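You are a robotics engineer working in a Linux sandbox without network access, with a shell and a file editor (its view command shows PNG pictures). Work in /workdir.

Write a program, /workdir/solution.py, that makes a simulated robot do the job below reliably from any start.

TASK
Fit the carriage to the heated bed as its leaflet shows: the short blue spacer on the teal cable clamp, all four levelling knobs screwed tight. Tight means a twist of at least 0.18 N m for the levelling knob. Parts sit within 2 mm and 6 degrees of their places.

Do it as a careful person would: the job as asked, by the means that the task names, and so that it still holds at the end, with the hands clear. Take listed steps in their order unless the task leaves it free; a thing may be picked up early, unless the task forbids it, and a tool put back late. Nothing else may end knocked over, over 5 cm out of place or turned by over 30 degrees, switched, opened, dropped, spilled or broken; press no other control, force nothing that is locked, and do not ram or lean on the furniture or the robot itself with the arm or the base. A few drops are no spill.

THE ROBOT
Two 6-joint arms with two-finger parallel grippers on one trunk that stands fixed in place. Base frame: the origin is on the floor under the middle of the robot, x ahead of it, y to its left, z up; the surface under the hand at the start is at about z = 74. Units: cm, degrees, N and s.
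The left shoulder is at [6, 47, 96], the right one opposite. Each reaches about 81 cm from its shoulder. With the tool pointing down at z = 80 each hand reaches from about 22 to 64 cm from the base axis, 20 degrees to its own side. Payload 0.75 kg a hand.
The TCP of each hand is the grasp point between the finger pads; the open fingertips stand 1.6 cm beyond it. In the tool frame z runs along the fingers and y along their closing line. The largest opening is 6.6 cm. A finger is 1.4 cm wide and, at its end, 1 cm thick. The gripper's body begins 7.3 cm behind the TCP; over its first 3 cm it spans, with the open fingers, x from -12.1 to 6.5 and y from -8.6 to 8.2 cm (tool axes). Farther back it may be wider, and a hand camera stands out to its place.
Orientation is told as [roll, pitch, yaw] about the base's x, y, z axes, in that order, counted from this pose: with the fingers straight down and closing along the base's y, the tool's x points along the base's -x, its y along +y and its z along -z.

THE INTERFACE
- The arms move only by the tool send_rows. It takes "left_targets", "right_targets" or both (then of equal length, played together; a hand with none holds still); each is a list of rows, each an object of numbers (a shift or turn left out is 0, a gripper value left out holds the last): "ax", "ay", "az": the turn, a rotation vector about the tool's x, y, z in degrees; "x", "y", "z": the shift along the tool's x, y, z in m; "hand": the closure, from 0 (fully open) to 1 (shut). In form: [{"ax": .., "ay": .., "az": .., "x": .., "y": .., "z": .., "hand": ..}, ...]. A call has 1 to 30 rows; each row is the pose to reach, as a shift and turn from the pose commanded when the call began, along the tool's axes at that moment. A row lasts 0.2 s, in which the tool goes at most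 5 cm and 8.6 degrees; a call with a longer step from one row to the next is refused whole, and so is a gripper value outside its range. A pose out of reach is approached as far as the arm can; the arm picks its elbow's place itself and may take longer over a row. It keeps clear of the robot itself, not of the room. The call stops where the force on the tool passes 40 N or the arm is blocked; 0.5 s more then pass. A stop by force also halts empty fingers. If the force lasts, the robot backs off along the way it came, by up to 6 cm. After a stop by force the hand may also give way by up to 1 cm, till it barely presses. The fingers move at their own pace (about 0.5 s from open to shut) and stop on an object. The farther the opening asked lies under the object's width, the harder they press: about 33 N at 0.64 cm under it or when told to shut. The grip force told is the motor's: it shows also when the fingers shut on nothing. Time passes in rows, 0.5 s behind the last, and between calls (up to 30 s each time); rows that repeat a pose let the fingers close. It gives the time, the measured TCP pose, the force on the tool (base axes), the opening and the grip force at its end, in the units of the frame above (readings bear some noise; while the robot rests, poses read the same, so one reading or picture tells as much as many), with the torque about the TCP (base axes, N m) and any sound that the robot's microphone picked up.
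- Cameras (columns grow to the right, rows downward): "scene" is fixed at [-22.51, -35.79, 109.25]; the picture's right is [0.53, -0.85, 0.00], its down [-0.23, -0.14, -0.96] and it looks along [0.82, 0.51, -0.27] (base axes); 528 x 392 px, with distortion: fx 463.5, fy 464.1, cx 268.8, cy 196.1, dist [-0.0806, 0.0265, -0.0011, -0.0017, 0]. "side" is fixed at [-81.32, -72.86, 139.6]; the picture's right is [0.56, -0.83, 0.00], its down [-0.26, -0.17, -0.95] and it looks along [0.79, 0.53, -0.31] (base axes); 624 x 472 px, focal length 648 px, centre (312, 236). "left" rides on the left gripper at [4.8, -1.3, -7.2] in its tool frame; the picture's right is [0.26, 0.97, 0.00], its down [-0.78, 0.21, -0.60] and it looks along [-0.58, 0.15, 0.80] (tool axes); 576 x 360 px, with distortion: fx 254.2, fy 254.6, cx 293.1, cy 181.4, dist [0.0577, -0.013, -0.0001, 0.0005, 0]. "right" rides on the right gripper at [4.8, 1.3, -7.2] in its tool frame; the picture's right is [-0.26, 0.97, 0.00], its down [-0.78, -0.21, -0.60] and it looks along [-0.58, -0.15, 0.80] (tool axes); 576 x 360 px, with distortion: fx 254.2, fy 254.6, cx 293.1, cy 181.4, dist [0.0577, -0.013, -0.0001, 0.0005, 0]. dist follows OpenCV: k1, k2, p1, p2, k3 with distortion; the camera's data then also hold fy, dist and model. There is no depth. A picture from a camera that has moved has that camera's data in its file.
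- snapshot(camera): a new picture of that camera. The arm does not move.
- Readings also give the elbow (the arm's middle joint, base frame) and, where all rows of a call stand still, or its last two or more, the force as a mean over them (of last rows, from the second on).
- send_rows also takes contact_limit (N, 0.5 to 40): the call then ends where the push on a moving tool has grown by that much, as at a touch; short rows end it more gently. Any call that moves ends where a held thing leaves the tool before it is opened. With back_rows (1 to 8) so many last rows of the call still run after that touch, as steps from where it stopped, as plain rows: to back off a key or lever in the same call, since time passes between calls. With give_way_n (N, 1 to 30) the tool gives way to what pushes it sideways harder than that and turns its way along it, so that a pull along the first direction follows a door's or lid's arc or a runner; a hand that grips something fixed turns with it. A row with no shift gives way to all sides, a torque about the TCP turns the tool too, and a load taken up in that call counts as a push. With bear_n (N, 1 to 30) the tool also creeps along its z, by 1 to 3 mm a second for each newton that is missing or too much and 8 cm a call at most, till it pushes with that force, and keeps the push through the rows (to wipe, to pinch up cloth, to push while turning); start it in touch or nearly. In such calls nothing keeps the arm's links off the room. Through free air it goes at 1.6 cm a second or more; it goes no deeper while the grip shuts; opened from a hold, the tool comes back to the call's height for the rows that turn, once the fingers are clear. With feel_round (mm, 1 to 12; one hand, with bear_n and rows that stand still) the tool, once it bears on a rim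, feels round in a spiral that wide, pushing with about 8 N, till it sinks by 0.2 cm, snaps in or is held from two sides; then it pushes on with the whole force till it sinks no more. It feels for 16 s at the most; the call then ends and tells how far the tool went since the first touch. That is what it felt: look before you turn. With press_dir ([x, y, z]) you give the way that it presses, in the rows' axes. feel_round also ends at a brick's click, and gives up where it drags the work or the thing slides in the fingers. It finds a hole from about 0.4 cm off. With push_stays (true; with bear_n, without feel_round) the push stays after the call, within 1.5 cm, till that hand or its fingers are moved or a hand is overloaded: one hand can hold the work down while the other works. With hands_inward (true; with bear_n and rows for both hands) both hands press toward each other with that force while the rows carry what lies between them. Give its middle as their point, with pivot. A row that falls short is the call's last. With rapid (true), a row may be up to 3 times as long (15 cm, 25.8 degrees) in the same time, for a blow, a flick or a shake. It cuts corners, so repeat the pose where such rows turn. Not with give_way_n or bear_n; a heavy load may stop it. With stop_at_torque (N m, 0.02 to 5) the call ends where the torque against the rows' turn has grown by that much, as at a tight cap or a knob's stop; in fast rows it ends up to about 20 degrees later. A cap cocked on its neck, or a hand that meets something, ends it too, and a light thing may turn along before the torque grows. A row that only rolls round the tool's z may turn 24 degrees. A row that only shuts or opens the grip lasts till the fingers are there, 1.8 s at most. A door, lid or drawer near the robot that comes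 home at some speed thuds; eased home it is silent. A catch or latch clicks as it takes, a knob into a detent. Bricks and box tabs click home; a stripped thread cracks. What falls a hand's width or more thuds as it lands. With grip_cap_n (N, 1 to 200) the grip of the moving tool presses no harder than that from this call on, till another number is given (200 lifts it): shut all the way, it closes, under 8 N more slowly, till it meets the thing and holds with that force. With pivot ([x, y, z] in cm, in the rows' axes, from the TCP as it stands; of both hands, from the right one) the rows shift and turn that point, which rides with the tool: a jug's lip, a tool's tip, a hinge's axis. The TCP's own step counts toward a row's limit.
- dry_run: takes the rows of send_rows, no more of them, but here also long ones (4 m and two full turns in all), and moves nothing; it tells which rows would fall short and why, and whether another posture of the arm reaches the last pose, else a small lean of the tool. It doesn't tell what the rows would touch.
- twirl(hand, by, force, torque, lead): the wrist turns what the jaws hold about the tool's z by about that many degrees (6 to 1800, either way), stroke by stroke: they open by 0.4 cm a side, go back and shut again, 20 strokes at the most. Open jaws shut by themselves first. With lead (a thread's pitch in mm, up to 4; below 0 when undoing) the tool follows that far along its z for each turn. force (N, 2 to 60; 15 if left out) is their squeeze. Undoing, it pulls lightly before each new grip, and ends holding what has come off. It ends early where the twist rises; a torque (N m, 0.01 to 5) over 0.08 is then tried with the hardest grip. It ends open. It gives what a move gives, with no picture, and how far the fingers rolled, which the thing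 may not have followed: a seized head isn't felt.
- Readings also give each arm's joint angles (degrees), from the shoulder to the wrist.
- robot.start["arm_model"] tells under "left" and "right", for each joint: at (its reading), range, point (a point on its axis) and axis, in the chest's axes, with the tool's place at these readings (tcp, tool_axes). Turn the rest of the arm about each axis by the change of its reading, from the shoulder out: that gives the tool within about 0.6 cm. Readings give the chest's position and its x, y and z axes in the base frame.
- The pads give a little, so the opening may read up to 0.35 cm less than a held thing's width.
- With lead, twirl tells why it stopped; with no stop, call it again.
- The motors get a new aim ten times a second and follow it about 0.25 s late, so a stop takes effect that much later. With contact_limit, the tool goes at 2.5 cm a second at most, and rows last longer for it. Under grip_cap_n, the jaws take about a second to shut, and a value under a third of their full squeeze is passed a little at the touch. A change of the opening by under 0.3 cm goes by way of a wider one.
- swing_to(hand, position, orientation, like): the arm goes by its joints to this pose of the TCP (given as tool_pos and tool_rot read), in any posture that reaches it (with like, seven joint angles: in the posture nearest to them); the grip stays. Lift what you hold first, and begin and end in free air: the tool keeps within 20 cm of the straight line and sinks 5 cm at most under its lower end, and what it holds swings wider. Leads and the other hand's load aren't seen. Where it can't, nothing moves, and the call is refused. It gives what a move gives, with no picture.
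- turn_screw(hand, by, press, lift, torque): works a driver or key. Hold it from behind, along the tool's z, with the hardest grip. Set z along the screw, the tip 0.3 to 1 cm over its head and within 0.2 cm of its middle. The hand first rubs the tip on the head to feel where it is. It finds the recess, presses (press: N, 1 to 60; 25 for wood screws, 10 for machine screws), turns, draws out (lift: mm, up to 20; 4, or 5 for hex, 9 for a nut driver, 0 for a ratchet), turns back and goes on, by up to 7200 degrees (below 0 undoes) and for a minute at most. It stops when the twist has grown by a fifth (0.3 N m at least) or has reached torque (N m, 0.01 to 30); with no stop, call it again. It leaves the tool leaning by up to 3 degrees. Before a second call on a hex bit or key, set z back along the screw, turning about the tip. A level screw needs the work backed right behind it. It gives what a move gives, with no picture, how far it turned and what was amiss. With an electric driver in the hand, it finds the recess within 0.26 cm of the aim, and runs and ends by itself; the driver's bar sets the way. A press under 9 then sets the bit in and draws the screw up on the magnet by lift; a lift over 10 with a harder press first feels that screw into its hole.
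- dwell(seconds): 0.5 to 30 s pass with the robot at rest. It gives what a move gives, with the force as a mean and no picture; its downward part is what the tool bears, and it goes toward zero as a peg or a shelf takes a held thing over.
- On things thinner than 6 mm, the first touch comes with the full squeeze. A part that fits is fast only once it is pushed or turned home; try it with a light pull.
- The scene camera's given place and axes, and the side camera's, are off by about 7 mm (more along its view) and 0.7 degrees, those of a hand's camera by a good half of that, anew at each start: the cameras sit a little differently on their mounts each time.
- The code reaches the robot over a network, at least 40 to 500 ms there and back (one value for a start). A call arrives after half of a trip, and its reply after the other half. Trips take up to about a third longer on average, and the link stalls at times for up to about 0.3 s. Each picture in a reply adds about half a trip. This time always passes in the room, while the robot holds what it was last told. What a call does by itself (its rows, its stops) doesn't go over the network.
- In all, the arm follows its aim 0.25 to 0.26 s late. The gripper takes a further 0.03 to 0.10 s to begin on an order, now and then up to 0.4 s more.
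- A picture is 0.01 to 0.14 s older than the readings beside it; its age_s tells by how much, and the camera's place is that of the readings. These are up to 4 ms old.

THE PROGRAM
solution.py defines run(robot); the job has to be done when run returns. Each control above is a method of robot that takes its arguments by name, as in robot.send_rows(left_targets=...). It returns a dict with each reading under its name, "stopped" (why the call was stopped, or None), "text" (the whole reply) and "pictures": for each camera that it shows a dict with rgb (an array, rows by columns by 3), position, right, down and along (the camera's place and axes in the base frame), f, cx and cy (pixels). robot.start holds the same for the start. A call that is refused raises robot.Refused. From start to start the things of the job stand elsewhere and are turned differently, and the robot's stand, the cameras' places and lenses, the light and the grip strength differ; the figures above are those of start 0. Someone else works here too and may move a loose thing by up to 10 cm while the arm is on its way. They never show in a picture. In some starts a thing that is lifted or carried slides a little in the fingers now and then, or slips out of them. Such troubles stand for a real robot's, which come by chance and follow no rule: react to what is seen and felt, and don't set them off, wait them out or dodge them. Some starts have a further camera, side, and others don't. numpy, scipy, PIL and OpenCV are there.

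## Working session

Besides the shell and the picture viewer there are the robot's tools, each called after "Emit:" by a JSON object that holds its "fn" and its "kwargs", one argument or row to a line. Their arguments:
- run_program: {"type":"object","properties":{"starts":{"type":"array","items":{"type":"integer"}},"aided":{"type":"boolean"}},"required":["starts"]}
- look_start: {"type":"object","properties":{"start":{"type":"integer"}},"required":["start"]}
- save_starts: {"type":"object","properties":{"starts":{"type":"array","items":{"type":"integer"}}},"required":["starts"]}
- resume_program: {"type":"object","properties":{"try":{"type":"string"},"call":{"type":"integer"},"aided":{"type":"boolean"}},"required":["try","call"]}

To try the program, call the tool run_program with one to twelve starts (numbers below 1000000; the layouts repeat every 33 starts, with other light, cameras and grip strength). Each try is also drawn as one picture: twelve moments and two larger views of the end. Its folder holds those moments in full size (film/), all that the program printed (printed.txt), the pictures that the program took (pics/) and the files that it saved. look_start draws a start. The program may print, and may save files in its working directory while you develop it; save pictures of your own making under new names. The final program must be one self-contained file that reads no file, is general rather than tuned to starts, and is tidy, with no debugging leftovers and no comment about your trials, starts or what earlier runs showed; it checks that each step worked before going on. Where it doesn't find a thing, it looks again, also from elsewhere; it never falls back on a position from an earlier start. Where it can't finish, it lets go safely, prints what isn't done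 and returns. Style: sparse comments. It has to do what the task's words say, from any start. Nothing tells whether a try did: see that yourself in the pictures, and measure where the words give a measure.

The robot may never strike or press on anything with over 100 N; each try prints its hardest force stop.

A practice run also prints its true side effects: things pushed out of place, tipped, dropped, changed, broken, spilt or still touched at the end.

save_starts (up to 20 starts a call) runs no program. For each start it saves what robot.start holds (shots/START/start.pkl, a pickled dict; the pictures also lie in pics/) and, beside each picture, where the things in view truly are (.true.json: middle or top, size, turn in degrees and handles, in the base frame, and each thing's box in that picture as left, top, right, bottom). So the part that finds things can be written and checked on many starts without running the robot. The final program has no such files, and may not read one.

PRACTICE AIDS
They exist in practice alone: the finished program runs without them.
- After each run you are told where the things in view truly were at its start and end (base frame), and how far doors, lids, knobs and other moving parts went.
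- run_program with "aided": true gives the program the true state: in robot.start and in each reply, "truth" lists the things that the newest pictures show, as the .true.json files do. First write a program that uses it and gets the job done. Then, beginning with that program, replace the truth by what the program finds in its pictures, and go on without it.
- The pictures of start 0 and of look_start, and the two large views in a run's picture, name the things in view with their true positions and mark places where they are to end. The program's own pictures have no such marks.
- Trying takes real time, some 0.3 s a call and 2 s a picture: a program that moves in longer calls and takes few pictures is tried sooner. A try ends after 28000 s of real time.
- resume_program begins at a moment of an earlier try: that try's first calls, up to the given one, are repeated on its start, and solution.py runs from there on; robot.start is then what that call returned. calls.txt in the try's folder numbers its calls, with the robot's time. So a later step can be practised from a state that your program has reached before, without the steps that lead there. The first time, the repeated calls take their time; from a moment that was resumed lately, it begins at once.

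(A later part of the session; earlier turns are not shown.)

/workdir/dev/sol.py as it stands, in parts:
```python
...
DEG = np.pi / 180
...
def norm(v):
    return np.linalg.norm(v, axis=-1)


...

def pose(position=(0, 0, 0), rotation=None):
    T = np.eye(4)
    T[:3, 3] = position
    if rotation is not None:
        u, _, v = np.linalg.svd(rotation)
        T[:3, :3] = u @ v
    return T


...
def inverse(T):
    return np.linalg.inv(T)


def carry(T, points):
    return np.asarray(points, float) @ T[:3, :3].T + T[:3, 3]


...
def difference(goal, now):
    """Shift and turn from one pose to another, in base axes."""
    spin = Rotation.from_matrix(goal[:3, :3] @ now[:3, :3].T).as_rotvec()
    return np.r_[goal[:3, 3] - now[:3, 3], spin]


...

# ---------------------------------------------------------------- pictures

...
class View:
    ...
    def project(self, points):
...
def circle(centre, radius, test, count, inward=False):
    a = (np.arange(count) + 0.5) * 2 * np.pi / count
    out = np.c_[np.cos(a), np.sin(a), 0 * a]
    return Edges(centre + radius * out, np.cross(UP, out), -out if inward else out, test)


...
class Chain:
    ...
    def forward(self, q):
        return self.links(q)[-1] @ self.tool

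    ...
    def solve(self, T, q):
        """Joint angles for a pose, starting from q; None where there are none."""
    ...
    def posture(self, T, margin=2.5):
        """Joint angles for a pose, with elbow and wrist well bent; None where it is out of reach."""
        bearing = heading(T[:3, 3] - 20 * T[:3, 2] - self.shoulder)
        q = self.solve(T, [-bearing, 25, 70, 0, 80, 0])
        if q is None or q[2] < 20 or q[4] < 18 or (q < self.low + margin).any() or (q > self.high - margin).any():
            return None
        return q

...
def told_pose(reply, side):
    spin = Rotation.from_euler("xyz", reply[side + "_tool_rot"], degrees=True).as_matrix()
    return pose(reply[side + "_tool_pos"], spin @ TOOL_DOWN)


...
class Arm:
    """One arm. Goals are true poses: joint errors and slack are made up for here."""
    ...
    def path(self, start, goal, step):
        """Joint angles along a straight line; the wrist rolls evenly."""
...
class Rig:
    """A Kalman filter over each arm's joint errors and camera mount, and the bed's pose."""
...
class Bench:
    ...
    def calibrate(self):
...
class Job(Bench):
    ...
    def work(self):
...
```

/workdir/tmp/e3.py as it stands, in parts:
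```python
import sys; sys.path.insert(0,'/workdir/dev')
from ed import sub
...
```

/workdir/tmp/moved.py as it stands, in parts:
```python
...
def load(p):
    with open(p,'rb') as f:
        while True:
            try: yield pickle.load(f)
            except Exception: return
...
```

View /workdir/tmp/o.png

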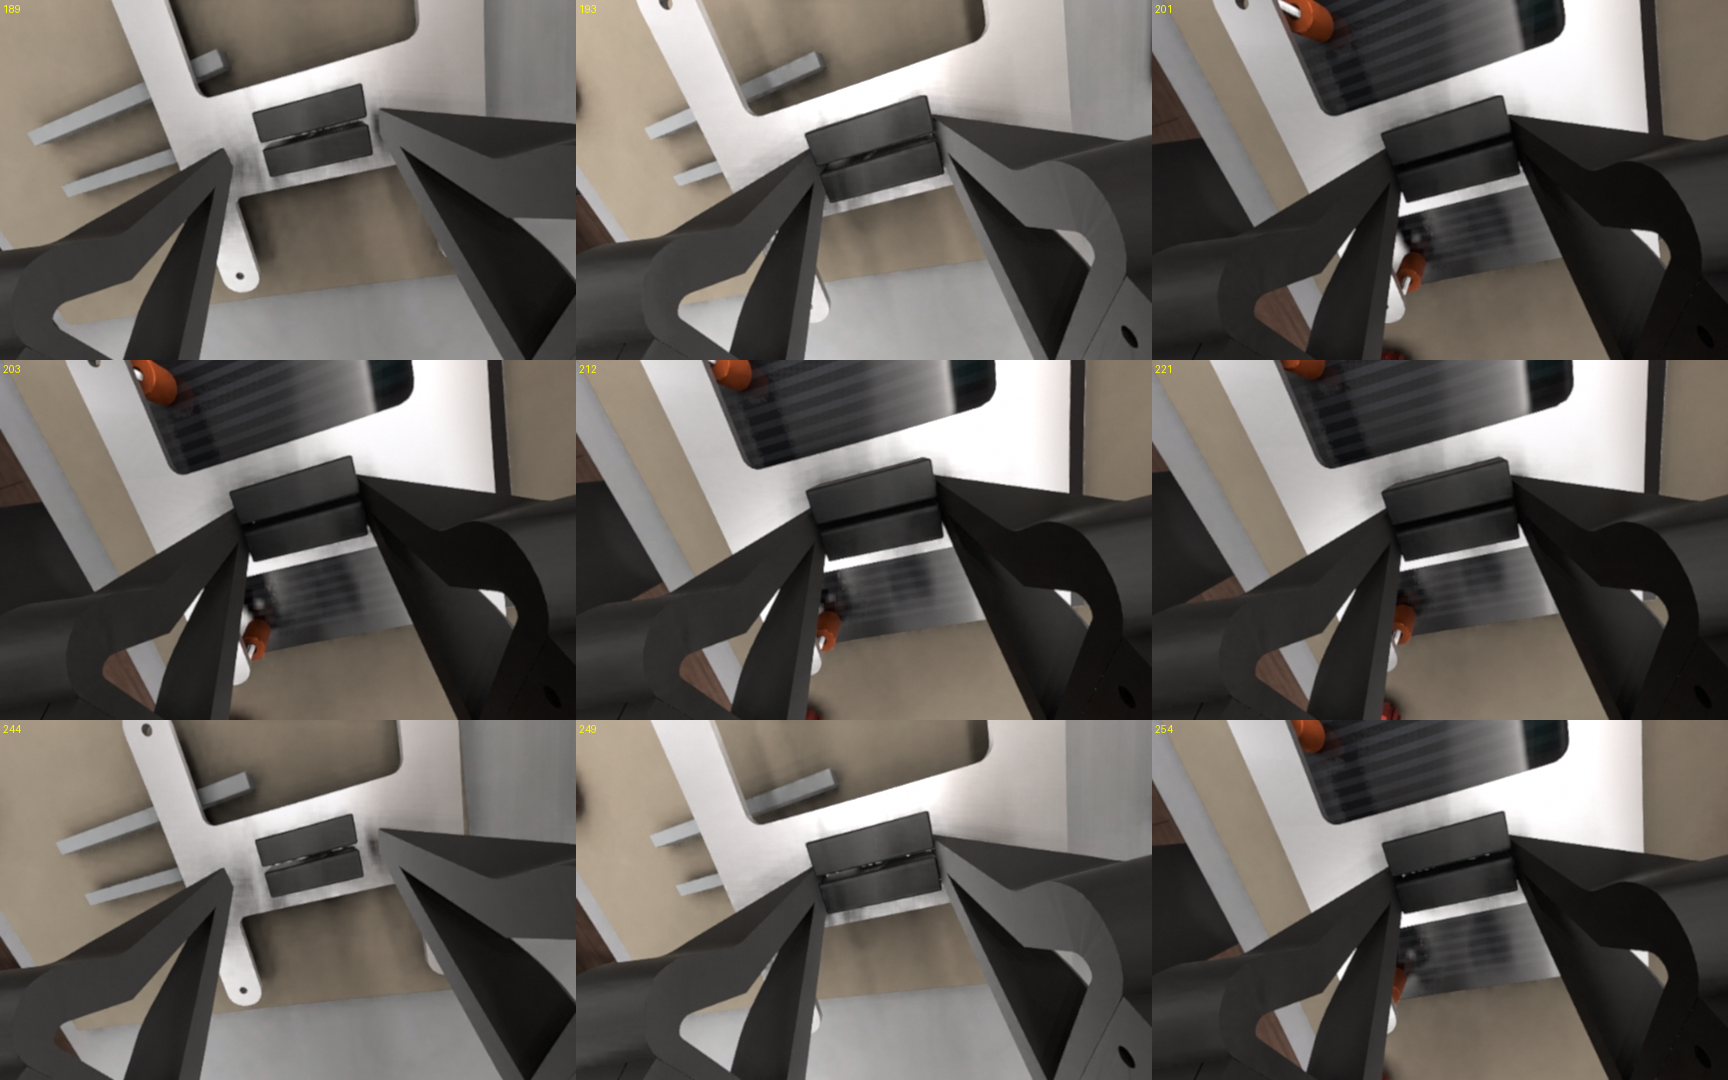

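```bash
cd /workdir; cat > tmp/offline.py <<'EOF'
import sys,glob,json,pickle,os,numpy as np
sys.path.insert(0,'/workdir/dev')
import sol
from sol import *
from PIL import Image
run,like,upto=sys.argv[1],sys.argv[2],int(sys.argv[3]); frm=int(sys.argv[4])
start=pickle.load(open(f'runs/{like}/log.pkl','rb'))[2]
files=[f for f in sorted(glob.glob(f'runs/{run}/pics/*.png')) if not os.path.basename(f).startswith('000')]
def cam(p): return pose(p['position'],np.transpose([p['right'],p['down'],p['along']]))
mount={s:inverse(told_pose(start,s))@cam(start['pictures'][s]) for s in('left','right')}
class Done(BaseException): pass
class R:
    Refused=KeyError
    def snapshot(s,camera): return {'pictures':{camera:s.pic}}
robot=R(); robot.start=start; robot.n=0
plain=Arm.snap
def snap(a):
    f=files.pop(0); robot.n=int(os.path.basename(f)[:3])
    if robot.n>upto: raise Done
    assert a.side in f,(f,a.side)
    p=json.load(open(f[:-3]+'json')); p['rgb']=np.asarray(Image.open(f).convert('RGB')); robot.pic=p
    T=cam(p)@inverse(mount[a.side]); off=difference(T,a.chain.forward(a.q))
    a.q=a.aimed=a.chain.solve(T,a.q); a.off=off
    return plain(a)
def go(a,goal,gap=None):
    q=a.chain.posture(goal)
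    if q is not None: a.q=a.aimed=q-a.errors
    if gap is not None: a.gap=gap
    return np.zeros(6)
Arm.snap=snap
Arm.move=lambda a,*goals,step=3,gap=None,rest=2: go(a,goals[-1],gap)
Arm.approach=lambda a,goal,drop=1,free=True,gap=None: go(a,goal,gap)
for n in('sink','seek','ease','reset','rest'): setattr(Arm,n,lambda a,*x,**k:None)
def fingers(a,gap): a.gap=gap if gap else a.gap-1.66 if a.gap<6 else 4.36
Arm.fingers=fingers
sol.note=lambda *a: robot.n>=frm and print(robot.n,*map(fmt,a))
refine=Rig.refine
def spy(r,view,hits=28):
    e,b=view.arm.errors.copy(),r.bed.copy(); ok=refine(r,view,hits)
    if robot.n>=frm: print(robot.n,'REFINE',view.arm.side,ok,r.fit.hits,r.fit.strays,r.fit.count,'twist',r.fit.twist*np.repeat([1,1/DEG],3),'de',view.arm.errors-e,'dbed',r.bed[:3,3]-b[:3,3],'off',view.arm.off[:3])
    robot.log.append((robot.n,view,r.fit,r.bed.copy()))
    return ok
Rig.refine=spy; robot.log=[]
job=Job(robot)
try: job.calibrate(); job.work()
except Done: pass
if len(sys.argv)>5:
    import cv2
    ims=[]
    for n,view,fit,bed in robot.log:
        if n in eval(sys.argv[5]):
            im=np.uint8(np.clip(view.rgb,0,255)*(0.55+0.45*view.free[...,None])); im=cv2.resize(im,None,fx=1.4,fy=1.4)
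            pts,found,_,good=fit.marks; uv=view.project(carry(fit.pose,pts))
            for u,f,g in zip(uv,found,good):
                cv2.circle(im,tuple(int(x*1.4) for x in u),2,(0,255,0) if g and norm(u-f)<1 else (255,0,0),-1)
            cv2.putText(im,str(n),(5,20),0,0.7,(255,255,0),2); ims.append(im)
    if len(ims)%2: ims.append(0*ims[0])
    Image.fromarray(np.vstack([np.hstack(ims[i:i+2]) for i in range(0,len(ims),2)])).save('tmp/o.png')
EOF
timeout 500 python3 tmp/offline.py 034_start1055 035_start1055 240 176 "(182,185,197,201)" 2>&1 | grep -v "loose\|offset" | cut -c1-210 | head -50
```

```text
Trying again: the tall spacer isn't in the hand.
Trying again: the tall spacer is no longer there.
Trying again: what looked like a tall spacer isn't one.
Traceback (most recent call last):
  File "/workdir/tmp/offline.py", line 45, in <module>
    try: job.calibrate(); job.work()
                          ~~~~~~~~^^
  File "/workdir/dev/sol.py", line 1974, in work
    if not self.next_step():
           ~~~~~~~~~~~~~~^^
  File "/workdir/dev/sol.py", line 1958, in next_step
    {CARRIAGE: self.fit_carriage, KNOB: self.fit_knob}.get(kind, self.fit_spacer)(kind)
    ~~~~~~~~~~~~~~~~~~~~~~~~~~~~~~~~~~~~~~~~~~~~~~~~~~~~~~~~~~~~~~~~~~~~~~~~~~~~~^^^^^^
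  File "/workdir/dev/sol.py", line 1781, in fit_spacer
    arm, place, screw = self.fetch(kind, screws)
                        ~~~~~~~~~~^^^^^^^^^^^^^^
  File "/workdir/dev/sol.py", line 1631, in fetch
    self.inspect(arm, thing)
    ~~~~~~~~~~~~^^^^^^^^^^^^
  File "/workdir/dev/sol.py", line 1456, in inspect
    views = [self.masked(self.look(arm, thing.place, aside, back, height)) for aside in (45, -45)]
                         ~~~~~~~~~^^^^^^^^^^^^^^^^^^^^^^^^^^^^^^^^^^^^^^^
  File "/workdir/dev/sol.py", line 1343, in look
    view = self.snap(arm, search)
  File "/workdir/dev/sol.py", line 1295, in snap
    view = arm.snap()
  File "/workdir/tmp/offline.py", line 20, in snap
    assert a.side in f,(f,a.side)
           ^^^^^^^^^^^
AssertionError: ('runs/034_start1055/pics/154_left.png', 'right')
```

```bash
cd /workdir; timeout 500 python3 tmp/offline.py 034_start1055 035_start1055 150 55 2>&1 | grep -v "loose\|REFINE\|wider\| at \|CHECK" | cut -c1-130 | head -36
```

```text
72 inspect tall spacer <[35.72 27.77 75.89] z[-0.  0.  1.] y0> [0.98 0.48 0.49 0.43 0.51 0.5  0.4 ] 
72 plan tall spacer 1.75 left <[0.39 0.   1.  ] z[ 0.  0. -1.] y60>
76 hover tall spacer [0.03 0.05 0.12] 66 0.94 lean -0.00 left
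81 picked <[0.39 0.   1.  ] z[ 0.  0. -1.] y180> <[0.41 0.04 0.96] z[ 0.02  0.   -1.  ] y180> 27 0.84 F[0.4, 0.3, -0.5] T[0.03, 0.
81 destination 1.75 <[-6.    7.2   3.75] z[0. 0. 1.] y70> 3
88    offset [-0.04  0.04  0.19] 0.06  held [0.26 0.06 1.33] 2.01 27 0.82 bed 104 0.93 F [ 0.4  0.3 -0.5]  
91    offset [-0.09  0.06 -0.72] 0.11  held [0.33 0.02 1.18] 0.79 23 0.72 bed 89 0.94 F [ 0.4  0.3 -0.5]  
95 confirm True tall spacer [-0.01 -0.1   0.23] 0.44 57 0.81  
101 inspect tall spacer <[42.96 32.65 75.92] z[-0.  0.  1.] y-0> [0.97 0.48 0.49 0.39 0.4  0.49 0.36] 
101 plan tall spacer 4.14 left <[0.39 0.   1.15] z[-0.31  0.   -0.95] y-119>
106 hover tall spacer [0.07 0.07 0.08] 66 0.94 lean 18.00 left
111 picked <[0.39 0.   1.15] z[-0.31  0.   -0.95] y180> <[0.32 0.02 1.23] z[-0.28  0.   -0.96] y180> 26 0.81 F[0.4, 0.3, -0.5] T[0
111 destination 3.51 <[-6.   -7.2   3.75] z[0. 0. 1.] y-80> 2
118    offset [-0.04  0.1   0.35] 0.11  held [0.32 0.03 1.23] 17.14 25 0.78 bed 160 0.88 F [ 0.4  0.3 -0.5]  
120    offset [-0.06 -0.03 -0.57] 0.07  held [0.32 0.03 1.24] 17.15 26 0.81 bed 140 0.85 F [ 0.4  0.3 -0.5]  
125 held lost 1.49 0 0.00
125 TROUBLE the tall spacer isn't in the hand
Trying again: the tall spacer isn't in the hand.
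133 inspect tall spacer <[57.33  5.14 76.  ] z[-0.02  0.01  1.  ] y-0> [0.94 0.29 0.31 0.17 0.43 0.51 0.49] 
133 plan tall spacer 7.02 left <[ 0.39 -0.    1.22] z[-0.44  0.   -0.9 ] y132>
139 hover tall spacer [0. 0. 0.] 0 0.00 lean 26.00 left
139 TROUBLE the tall spacer is no longer there
Trying again: the tall spacer is no longer there.
147 inspect tall spacer <[43.03 32.72 76.  ] z[0. 0. 1.] y0> [0. 0. 0. 0. 0. 0. 0.] 
147 TROUBLE what looked like a tall spacer isn't one
Trying again: what looked like a tall spacer isn't one.
```

```bash
cd /workdir && cmp solution.py tmp/final_034.py && echo same && wc -l solution.py && ls && ls src && wc -l src/*
```

```text
same
1970 solution.py
dev
pics
runs
shots
solution.py
src
start0
tmp
a_geom.py
b_view.py
c_models.py
c_parts.py
d_arm.py
e_rig.py
f_room.py
g_job.py
h_job.py
i_run.py
  106 src/a_geom.py
  191 src/b_view.py
  129 src/c_models.py
  259 src/c_parts.py
  299 src/d_arm.py
  147 src/e_rig.py
   88 src/f_room.py
  267 src/g_job.py
  503 src/h_job.py
   15 src/i_run.py
 2004 total
```

```bash
cd /workdir && sed -n 1,430p solution.py
```

```text
"""Fit the carriage to the heated bed: spacers, carriage, levelling knobs.

Lengths are in cm. Poses are 4x4 matrices; a twist is a shift followed by a
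rotation vector in radians. The heated bed is the yardstick: each picture of it
refines both its place and the joint errors of the arm that took the picture.
"""
import copy

import cv2
import numpy as np
from scipy.spatial.transform import Rotation

DEG = np.pi / 180
UP = np.array([0.0, 0.0, 1.0])
TOOL_DOWN = np.diag([-1.0, 1.0, -1.0])


# ---------------------------------------------------------------- geometry

def norm(v):
    return np.linalg.norm(v, axis=-1)


def unit(v):
    v = np.asarray(v, float)
    return v / np.maximum(norm(v), 1e-9)[..., None]


def wrap(angle, period=360.0):
    return (angle + period / 2) % period - period / 2


def heading(v):
    return np.arctan2(v[1], v[0]) / DEG


def level(angle):
    return np.array([np.cos(angle * DEG), np.sin(angle * DEG), 0.0])


def turn(axis, degrees):
    return Rotation.from_rotvec(unit(axis) * degrees * DEG).as_matrix()


def swing(a, b):
    """The smallest rotation that takes direction a to direction b."""
    return turn(np.cross(a, b), between(a, b))


def between(a, b):
    return np.arctan2(norm(np.cross(a, b)), np.dot(a, b)) / DEG


def pose(position=(0, 0, 0), rotation=None):
    T = np.eye(4)
    T[:3, 3] = position
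    if rotation is not None:
        u, _, v = np.linalg.svd(rotation)
        T[:3, :3] = u @ v
    return T


def upright(position, yaw):
    """A tool pose with the fingers down; the hand's camera faces along `yaw`."""
    return pose(position, turn(UP, yaw) @ TOOL_DOWN)


def inverse(T):
    return np.linalg.inv(T)


def carry(T, points):
    return np.asarray(points, float) @ T[:3, :3].T + T[:3, 3]


def shifted(T, shift):
    return pose(shift) @ T


def from_twist(x):
    return pose(x[:3], Rotation.from_rotvec(x[3:]).as_matrix())


def to_twist(T):
    return np.r_[T[:3, 3], Rotation.from_matrix(T[:3, :3]).as_rotvec()]


def difference(goal, now):
    """Shift and turn from one pose to another, in base axes."""
    spin = Rotation.from_matrix(goal[:3, :3] @ now[:3, :3].T).as_rotvec()
    return np.r_[goal[:3, 3] - now[:3, 3], spin]


def spread(shift, degrees):
    """Covariance of a twist from its standard deviations."""
    return np.diag(np.r_[np.ones(3) * shift, np.ones(3) * degrees * DEG] ** 2)


def ramp(x, low, high):
    return np.clip((x - low) / (high - low), 0, 1)


def grid(*axes):
    return np.stack(np.meshgrid(*axes, indexing="ij"), -1).reshape(-1, len(axes))


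# ---------------------------------------------------------------- pictures

def sample(image, uv):
    flat = np.clip(uv.reshape(-1, 2), -1e4, 1e4).astype(np.float32)
    padded = np.r_[flat, np.zeros((512 - len(flat) % 512, 2), np.float32)].reshape(-1, 512, 2)
    out = cv2.remap(image, padded, None, cv2.INTER_LINEAR, borderMode=cv2.BORDER_REPLICATE)
    depth = image.shape[2:]
    return out.reshape((-1,) + depth)[:len(flat)].reshape(uv.shape[:-1] + depth)


def shares(rgb):
    return np.moveaxis(rgb / (rgb.sum(-1, keepdims=True) + 30), -1, 0)


class View:
    """One picture. Points are given in the camera's own frame."""

    def __init__(self, picture, gains=1.0):
        self.rgb = (picture["rgb"] * np.float32(gains)).astype(np.float32)
        self.focal = np.array([picture["f"], picture.get("fy", picture["f"])])
        self.centre = np.array([picture["cx"], picture["cy"]])
        self.dist = np.array(picture.get("dist", np.zeros(5)), float)
        self.uncover()

    @property
    def smooth(self):
        return cv2.GaussianBlur(self.rgb, (0, 0), 0.9)

    def uncover(self):
        self.free = np.zeros(self.rgb.shape[:2], np.float32)
        self.free[3:-3, 3:-3] = 1

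    def project(self, points):
        xy = np.clip(points[..., :2] / np.maximum(points[..., 2:], 0.1), -1.6, 1.6)
        x, y = xy[..., 0], xy[..., 1]
        k1, k2, p1, p2, k3 = self.dist
        r = x * x + y * y
        g = 1 + r * (k1 + r * (k2 + r * k3))
        u = x * g + 2 * p1 * x * y + p2 * (r + 2 * x * x)
        v = y * g + 2 * p2 * x * y + p1 * (r + 2 * y * y)
        return np.stack([u, v], -1) * self.focal + self.centre

    def rays(self, uv):
        flat = ((np.reshape(uv, (-1, 2)) - self.centre) / self.focal)[:, None]
        xy = cv2.undistortPoints(flat, np.eye(3), self.dist)[:, 0]
        return np.c_[xy, np.ones(len(xy))]

    def on_level(self, uv, height):
        """Base-frame points where the pixels' rays meet a level plane."""
        rays = self.rays(uv) @ self.camera[:3, :3].T
        eye = self.camera[:3, 3]
        return eye + rays * ((height - eye[2]) / np.minimum(rays[:, 2], -1e-3))[:, None]

    def pixels(self, points):
        return self.project(carry(inverse(self.camera), points))

    def sees(self, uv):
        return sample(self.free, uv) > 0.99

    def hide(self, T, hulls):
        self.free = self.free.copy()
        for points in hulls:
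            hull = cv2.convexHull(self.project(carry(T, points)).round().astype(np.int32))
            cv2.fillConvexPoly(self.free, hull, 0)
            cv2.polylines(self.free, [hull], True, 0, 6)


PATTERN_CELLS = grid(*[np.arange(-15, 15.1, 0.5)] * 2, [0])


def matches(view, layers, patterns, around, yaws, within=36):
    """The level poses at which the patterns best match the picture's layers."""
    xs, ys = (c + np.arange(-36, 36, 0.5) for c in around[:2])
    uv = view.pixels(grid(xs, ys, [around[2]]))
    ground = (sample(np.float32(layers), uv) * view.sees(uv)[:, None]).reshape(len(xs), len(ys), -1)
    found = []
    for yaw in yaws:
        spin = cv2.getRotationMatrix2D((30, 30), yaw, 1)
        kernels = [cv2.warpAffine(np.float32(p).reshape(61, 61), spin, (61, 61)) for p in patterns]
        score = sum(cv2.filter2D(ground[..., k], -1, kernel, borderType=0) for k, kernel in enumerate(kernels))
        score[np.maximum.outer(np.abs(xs - around[0]), np.abs(ys - around[1])) > within] = -np.inf
        i, j = np.unravel_index(score.argmax(), score.shape)
        found.append((score[i, j], pose((xs[i], ys[j], around[2]), turn(UP, yaw))))
    scores = np.array([score for score, _ in found])
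    peaks = (scores >= np.roll(scores, 1)) & (scores >= np.roll(scores, -1))
    return [found[k][1] for k in np.argsort(-scores) if peaks[k] or scores[k] >= np.sort(scores)[-2]][:4]


class Edges:
    """Sample points on a thing's edges: place, direction and the way out."""

    def __init__(self, points, along, out, test):
        self.points = np.asarray(points, float)
        self.along = np.broadcast_to(np.asarray(along, float), self.points.shape)
        self.out = np.broadcast_to(np.asarray(out, float), self.points.shape)
        self.test = test

    def only(self, keep):
        return Edges(self.points[keep], self.along[keep], self.out[keep], self.test)

    def drawn(self, view, T):
        uv = view.project(carry(T, self.points))
        tangent = unit(view.project(carry(T, self.points + 0.01 * self.along)) - uv)
        normal = tangent[:, ::-1] * [1, -1]
        out = view.project(carry(T, self.points + 0.01 * self.out)) - uv
        return uv, normal * np.where((out * normal).sum(1) < 0, -1, 1)[:, None]

    def measure(self, view, T, reach):
        """Points in view, the pixels found for them, their normals and which were found."""
        uv, normal = self.drawn(view, T)
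        seen = view.sees(uv)
        uv, normal = uv[seen], normal[seen]
        steps = np.arange(-reach - 3, reach + 3.01, 0.5)
        line = uv[:, None] + steps[:, None] * normal[:, None]
        across = (normal[:, ::-1] * [1, -1])[:, None]
        colour = sum(sample(view.rgb, line + s * across) for s in (-1, 0, 1)) / 3
        slope = norm(colour[:, 7:-5] - colour[:, 5:-7])
        score = slope * self.test(colour[:, 1:-11], colour[:, 11:-1])
        score[:, 1:-1] *= (slope[:, 1:-1] >= slope[:, 2:]) & (slope[:, 1:-1] >= slope[:, :-2])
        score *= np.exp(-0.7 * (steps[6:-6] / reach) ** 2)
        i, k = np.arange(len(uv)), score[:, 1:-1].argmax(1) + 1
        a, b, c = slope[i, k - 1], slope[i, k], slope[i, k + 1]
        offset = steps[k + 6] + 0.25 * np.clip((a - c) / np.minimum(a - 2 * b + c, -1e-6), -1, 1)
        found = uv + offset[:, None] * normal
        return self.points[seen], found, normal, (score[i, k] > 2.5) & view.sees(found)


def segment(a, b, out, test, step):
    a, b = np.array(a, float), np.array(b, float)
    count = max(2, int(norm(b - a) / step))
    share = (np.arange(count)[:, None] + 1) / (count + 1)
    return Edges(a + share * (b - a), unit(b - a), out, test)


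def circle(centre, radius, test, count, inward=False):
    a = (np.arange(count) + 0.5) * 2 * np.pi / count
    out = np.c_[np.cos(a), np.sin(a), 0 * a]
    return Edges(centre + radius * out, np.cross(UP, out), -out if inward else out, test)


def rectangle(x0, x1, y0, y1, z, test, step):
    corners = np.array([[x0, y0, z], [x1, y0, z], [x1, y1, z], [x0, y1, z]], float)
    return joined([segment(a, b, np.cross(unit(b - a), UP), test, step)
                   for a, b in zip(corners, np.roll(corners, -1, 0))])


def joined(edges):
    fields = [np.concatenate([getattr(e, f) for e in edges]) for f in ("points", "along", "out")]
    return Edges(*fields, edges[0].test)


def facing(edges, eye):
    return ((eye - edges.points) * edges.out).sum(1) > 0


def outline(edges, eye, depth):
    """Top edges of a slab, moved to its foot where the side shows."""
    drop = np.outer(facing(edges, eye) * depth, UP)
    return Edges(edges.points - drop, edges.along, edges.out, edges.test)


class Fit:
    """Pose of a thing in a view, fitted to the edges of its model.

    `frame` is the working frame's pose for the camera; `model(eye, reach)` lists the
    edges to be seen from `eye`; `doubt` is the covariance of the guess, as a twist in
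    the thing's frame; `reaches` are the search ranges of the rounds, in pixels.
    """

    def __init__(self, view, frame, model, guess, doubt, reaches, shift=(0, 0, 0)):
        prior = np.linalg.inv(doubt)
        self.twist = np.r_[shift, 0.0, 0.0, 0.0]
        for reach in reaches:
            T = frame @ guess @ from_twist(self.twist)
            marks = [edges.measure(view, T, reach) for edges in model(inverse(T)[:3, 3], reach)]
            points, found, normal, good = (np.concatenate(field) for field in zip(*marks))
            nudged = [frame @ guess @ from_twist(self.twist + d) for d in 1e-4 * np.eye(6)]
            now, *moved = [(view.project(carry(U, points)) * normal).sum(1) for U in [T] + nudged]
            slope, error = (np.array(moved) - now).T / 1e-4, (found * normal).sum(1) - now
            for _ in range(4):
                soft = 0.25 * reach
                weight = good / (1 + (error / soft) ** 2) / max(1.0, soft) ** 2
                total = prior + slope.T @ (slope * weight[:, None])
                step = np.linalg.solve(total, slope.T @ (weight * error) - prior @ self.twist)
                self.twist, error = self.twist + step, error - slope @ step
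        self.pose = guess @ from_twist(self.twist)
        self.doubt = np.linalg.inv(total)
        self.hits = int((good & (np.abs(error) < 1.0)).sum())
        self.strays, self.count = int(good.sum()) - self.hits, len(error)
        self.share, self.merit = self.hits / max(15, self.count), self.hits - self.strays
# ---------------------------------------------------------------- the fingers

TIP, TIP_X = 1.6, 0.39


def darker(inside, outside):
    return ramp(outside.sum(-1) - inside.sum(-1), 15, 60)


def unlike(inside, outside):
    return ramp(norm(outside - inside), 8, 25)


def finger_edges(gap):
    edges = []
    for side in (-1, 1):
        front, back = (np.array([TIP_X + x, side * gap / 2, TIP]) for x in (0.53, -0.53))
        edges += [segment(front, back, (0, -side, 0.3), unlike, 0.17),
                  segment(front, front + (0.59, side * 1.34, -3), (1, 0, 1), unlike, 0.25),
                  segment(back, back + (-0.8, side * 0.15, -3), (-1, -side, 0), unlike, 0.25)]
    return joined(edges)


def finger_hulls(gap):
    point = [(x, 0, TIP) for x in (-0.14, 0.92)] + [(x, y, -3.9) for x in (-1.7, 2.0) for y in (0, 2.5)]
    root = [(x, y, z) for x, z in ((2.45, -3.4), (-2.2, -3.4), (2.9, -6.0), (-2.2, -7.0)) for y in (0.0, 2.6)]
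    return [(np.array(part) + (0, gap / 2, 0)) * (1, side, 1) for part in (point, root) for side in (-1, 1)]


def nominal_mount(sign):
    axes = [[0.256 * sign, 0.9665, 0], [-0.776, 0.2055 * sign, -0.5965], [-0.5765, 0.153 * sign, 0.8025]]
    return pose((4.8, -1.3 * sign, -7.2), np.transpose(axes))


# ---------------------------------------------------------------- the heated bed

PLATE_HALF = 9.01
SCREWS = np.array([[6, 7.2, 0], [6, -7.2, 0], [-6, -7.2, 0], [-6, 7.2, 0]])
SCREW_TOP, CLAMP_TOP, SPACER_TOP, DECK = 2.85, 0.6, 1.8, 2.2
TRACE_PITCH = 0.7231


def plate_test(inside, outside):
    (ri, gi, bi), (ro, go, bo) = shares(inside), shares(outside)
    plain = ramp(np.abs(ri - gi), 0.14, 0.1) * ramp(np.abs(ro - go), 0.1, 0.06)
    board = ramp(ro - bo, 0.04, 0.06) * ramp(outside.sum(-1) / (inside.sum(-1) + 30), 1.15, 1.4)
    return plain * np.maximum(ramp((ro - bo) - (ri - bi), 0.015, 0.045), board)


def patch_test(inside, outside):
    (ri, _, bi), (ro, _, bo) = shares(inside), shares(outside)
    return ramp((ri - bi) - (ro - bo), 0.04, 0.1) * ramp(ro - bo, 0.15, 0.08)


def clamp_test(inside, outside):
    (ri, gi, _), (ro, go, _) = shares(inside), shares(outside)
    return ramp(gi - ri, 0.04, 0.09) * np.maximum(ramp(go - ro, 0.1, 0.05), darker(outside, inside))


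def plug_test(inside, outside):
    (ri, gi, bi), (ro, go, bo) = shares(inside), shares(outside)
    yellow = ramp(gi - bi, 0.12, 0.2) * ramp(ri - gi, 0.16, 0.1) * ramp(ri - gi, -0.05, -0.02)
    return yellow * np.maximum(ramp(np.minimum(ro, go) - bo, 0.18, 0.12), darker(outside, inside))


class Traces(Edges):
    """The heater's bright tracks, measured by the phase of their pattern."""

    def measure(self, view, T, reach):
        phase = np.linspace(-2 * np.pi, 2 * np.pi, 24, endpoint=False) + np.pi / 12
        step = self.out[:, None] * (phase * TRACE_PITCH / (2 * np.pi))[:, None]
        line = view.project(carry(T, self.points[:, None] + step))
        seen = view.sees(line).all(1) & (norm(line[:, 0] - line[:, -1]) > 13)
        points, out = self.points[seen], self.out[seen]
        strip = points[:, None] + step[seen]
        grey = sum(sample(view.rgb, view.project(carry(T, strip + s * self.along[seen][:, None]))).mean(-1)
                   for s in (-0.2, -0.1, 0, 0.1, 0.2)) / 5
        basis = np.c_[np.cos(phase), np.sin(phase), phase ** 0, phase, phase ** 2]
        terms = grey @ np.linalg.pinv(basis).T
        size, rest = np.hypot(terms[:, 0], terms[:, 1]), (grey - terms @ basis.T).std(1)
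        shift = np.arctan2(terms[:, 1], terms[:, 0]) * TRACE_PITCH / (2 * np.pi)
        found = view.project(carry(T, points + out * shift[:, None]))
        normal = self.only(seen).drawn(view, T)[1]
        return points, found, normal, (size > 1.5) & (size > 1.8 * rest) & (size < 30)


def unhidden(edges, eye, covers):
    """Drops points whose line of sight passes through (height, test) covers."""
    keep = np.ones(len(edges.points), bool)
    for height, covered in covers:
        rise = (height - edges.points[:, 2:]) / np.maximum(eye[2] - edges.points[:, 2:], 0.1)
        keep &= ~(covered((edges.points + rise * (eye - edges.points))[:, :2]) & (rise[:, 0] > 0.01))
    return type(edges)(edges.points[keep], edges.along[keep], edges.out[keep], edges.test)


def box_cover(x0, x1, y0, y1):
    return lambda p: (p[:, 0] > x0) & (p[:, 0] < x1) & (p[:, 1] > y0) & (p[:, 1] < y1)


def bed_model(covers=()):
    plate = rectangle(-PLATE_HALF, PLATE_HALF, -PLATE_HALF, PLATE_HALF, 0, plate_test, 0.35)
    blocks = [rectangle(-0.9, 0.9, -1.2, 1.2, 0.02, patch_test, 0.25),
              rectangle(4.8, 9.8, 6.01, 8.39, CLAMP_TOP, clamp_test, 0.25),
              rectangle(8.2, 9.75, 6.3, 8.1, 1.42, plug_test, 0.25)]
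    blocks[1] = blocks[1].only(blocks[1].points[:, 0] < 8)
    spots = grid(np.arange(-6.4, 7.3, 0.8), -7.62 + np.arange(1, 21) * TRACE_PITCH, [0])
    traces = Traces(spots[(np.abs(spots[:, 0]) > 1.3) | (np.abs(spots[:, 1]) > 2.1)], (1, 0, 0), (0, 1, 0), None)
    clamp = [(z, box_cover(4.5, 10.1, 5.7, 8.7)) for z in (0.2, CLAMP_TOP)]
    covers = list(covers) + [(1.4, box_cover(8, 10, 6.1, 8.3))]

    def model(eye, reach):
        sharp = ((eye - plate.points) * plate.out).sum(1) < (0.25 if reach < 5 else 5) * eye[2]
        low = [outline(plate.only(sharp), eye, 0.1)] + [traces] * (reach < 3)
        return [unhidden(e, eye, covers + clamp) for e in low] + [unhidden(e, eye, covers) for e in blocks]

    return model


def bed_guesses(view, around, yaw, within):
    """Likely poses of the bed: a grey square with a teal clamp in one corner."""
    red, green, blue = shares(view.smooth)
    layers = np.dstack([ramp(red - blue, 0.075, 0.045) * 2 - 1, ramp(green - red, 0.04, 0.09)])
    x, y, _ = PATTERN_CELLS.T
    size = np.maximum(np.abs(x), np.abs(y))
    square = np.where(size < 9, np.where(size > 7.5, 1, 0.1), -1.0 * (size < 10.5))
    clamp = 12.0 * ((np.abs(x - 6.8) < 2.5) & (np.abs(y - 7.2) < 1.5))
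    return matches(view, layers, (square, clamp), around, yaw + np.arange(-88, 92, 4), within)


# ---------------------------------------------------------------- the parts

def block(T, x, y, top, rounding=0.0):
    """An obstacle: all that lies under a rounded rectangle in frame T."""
    return inverse(T @ pose((np.mean(x), np.mean(y), top))), np.array([np.ptp(x), np.ptp(y)]) / 2, rounding
```

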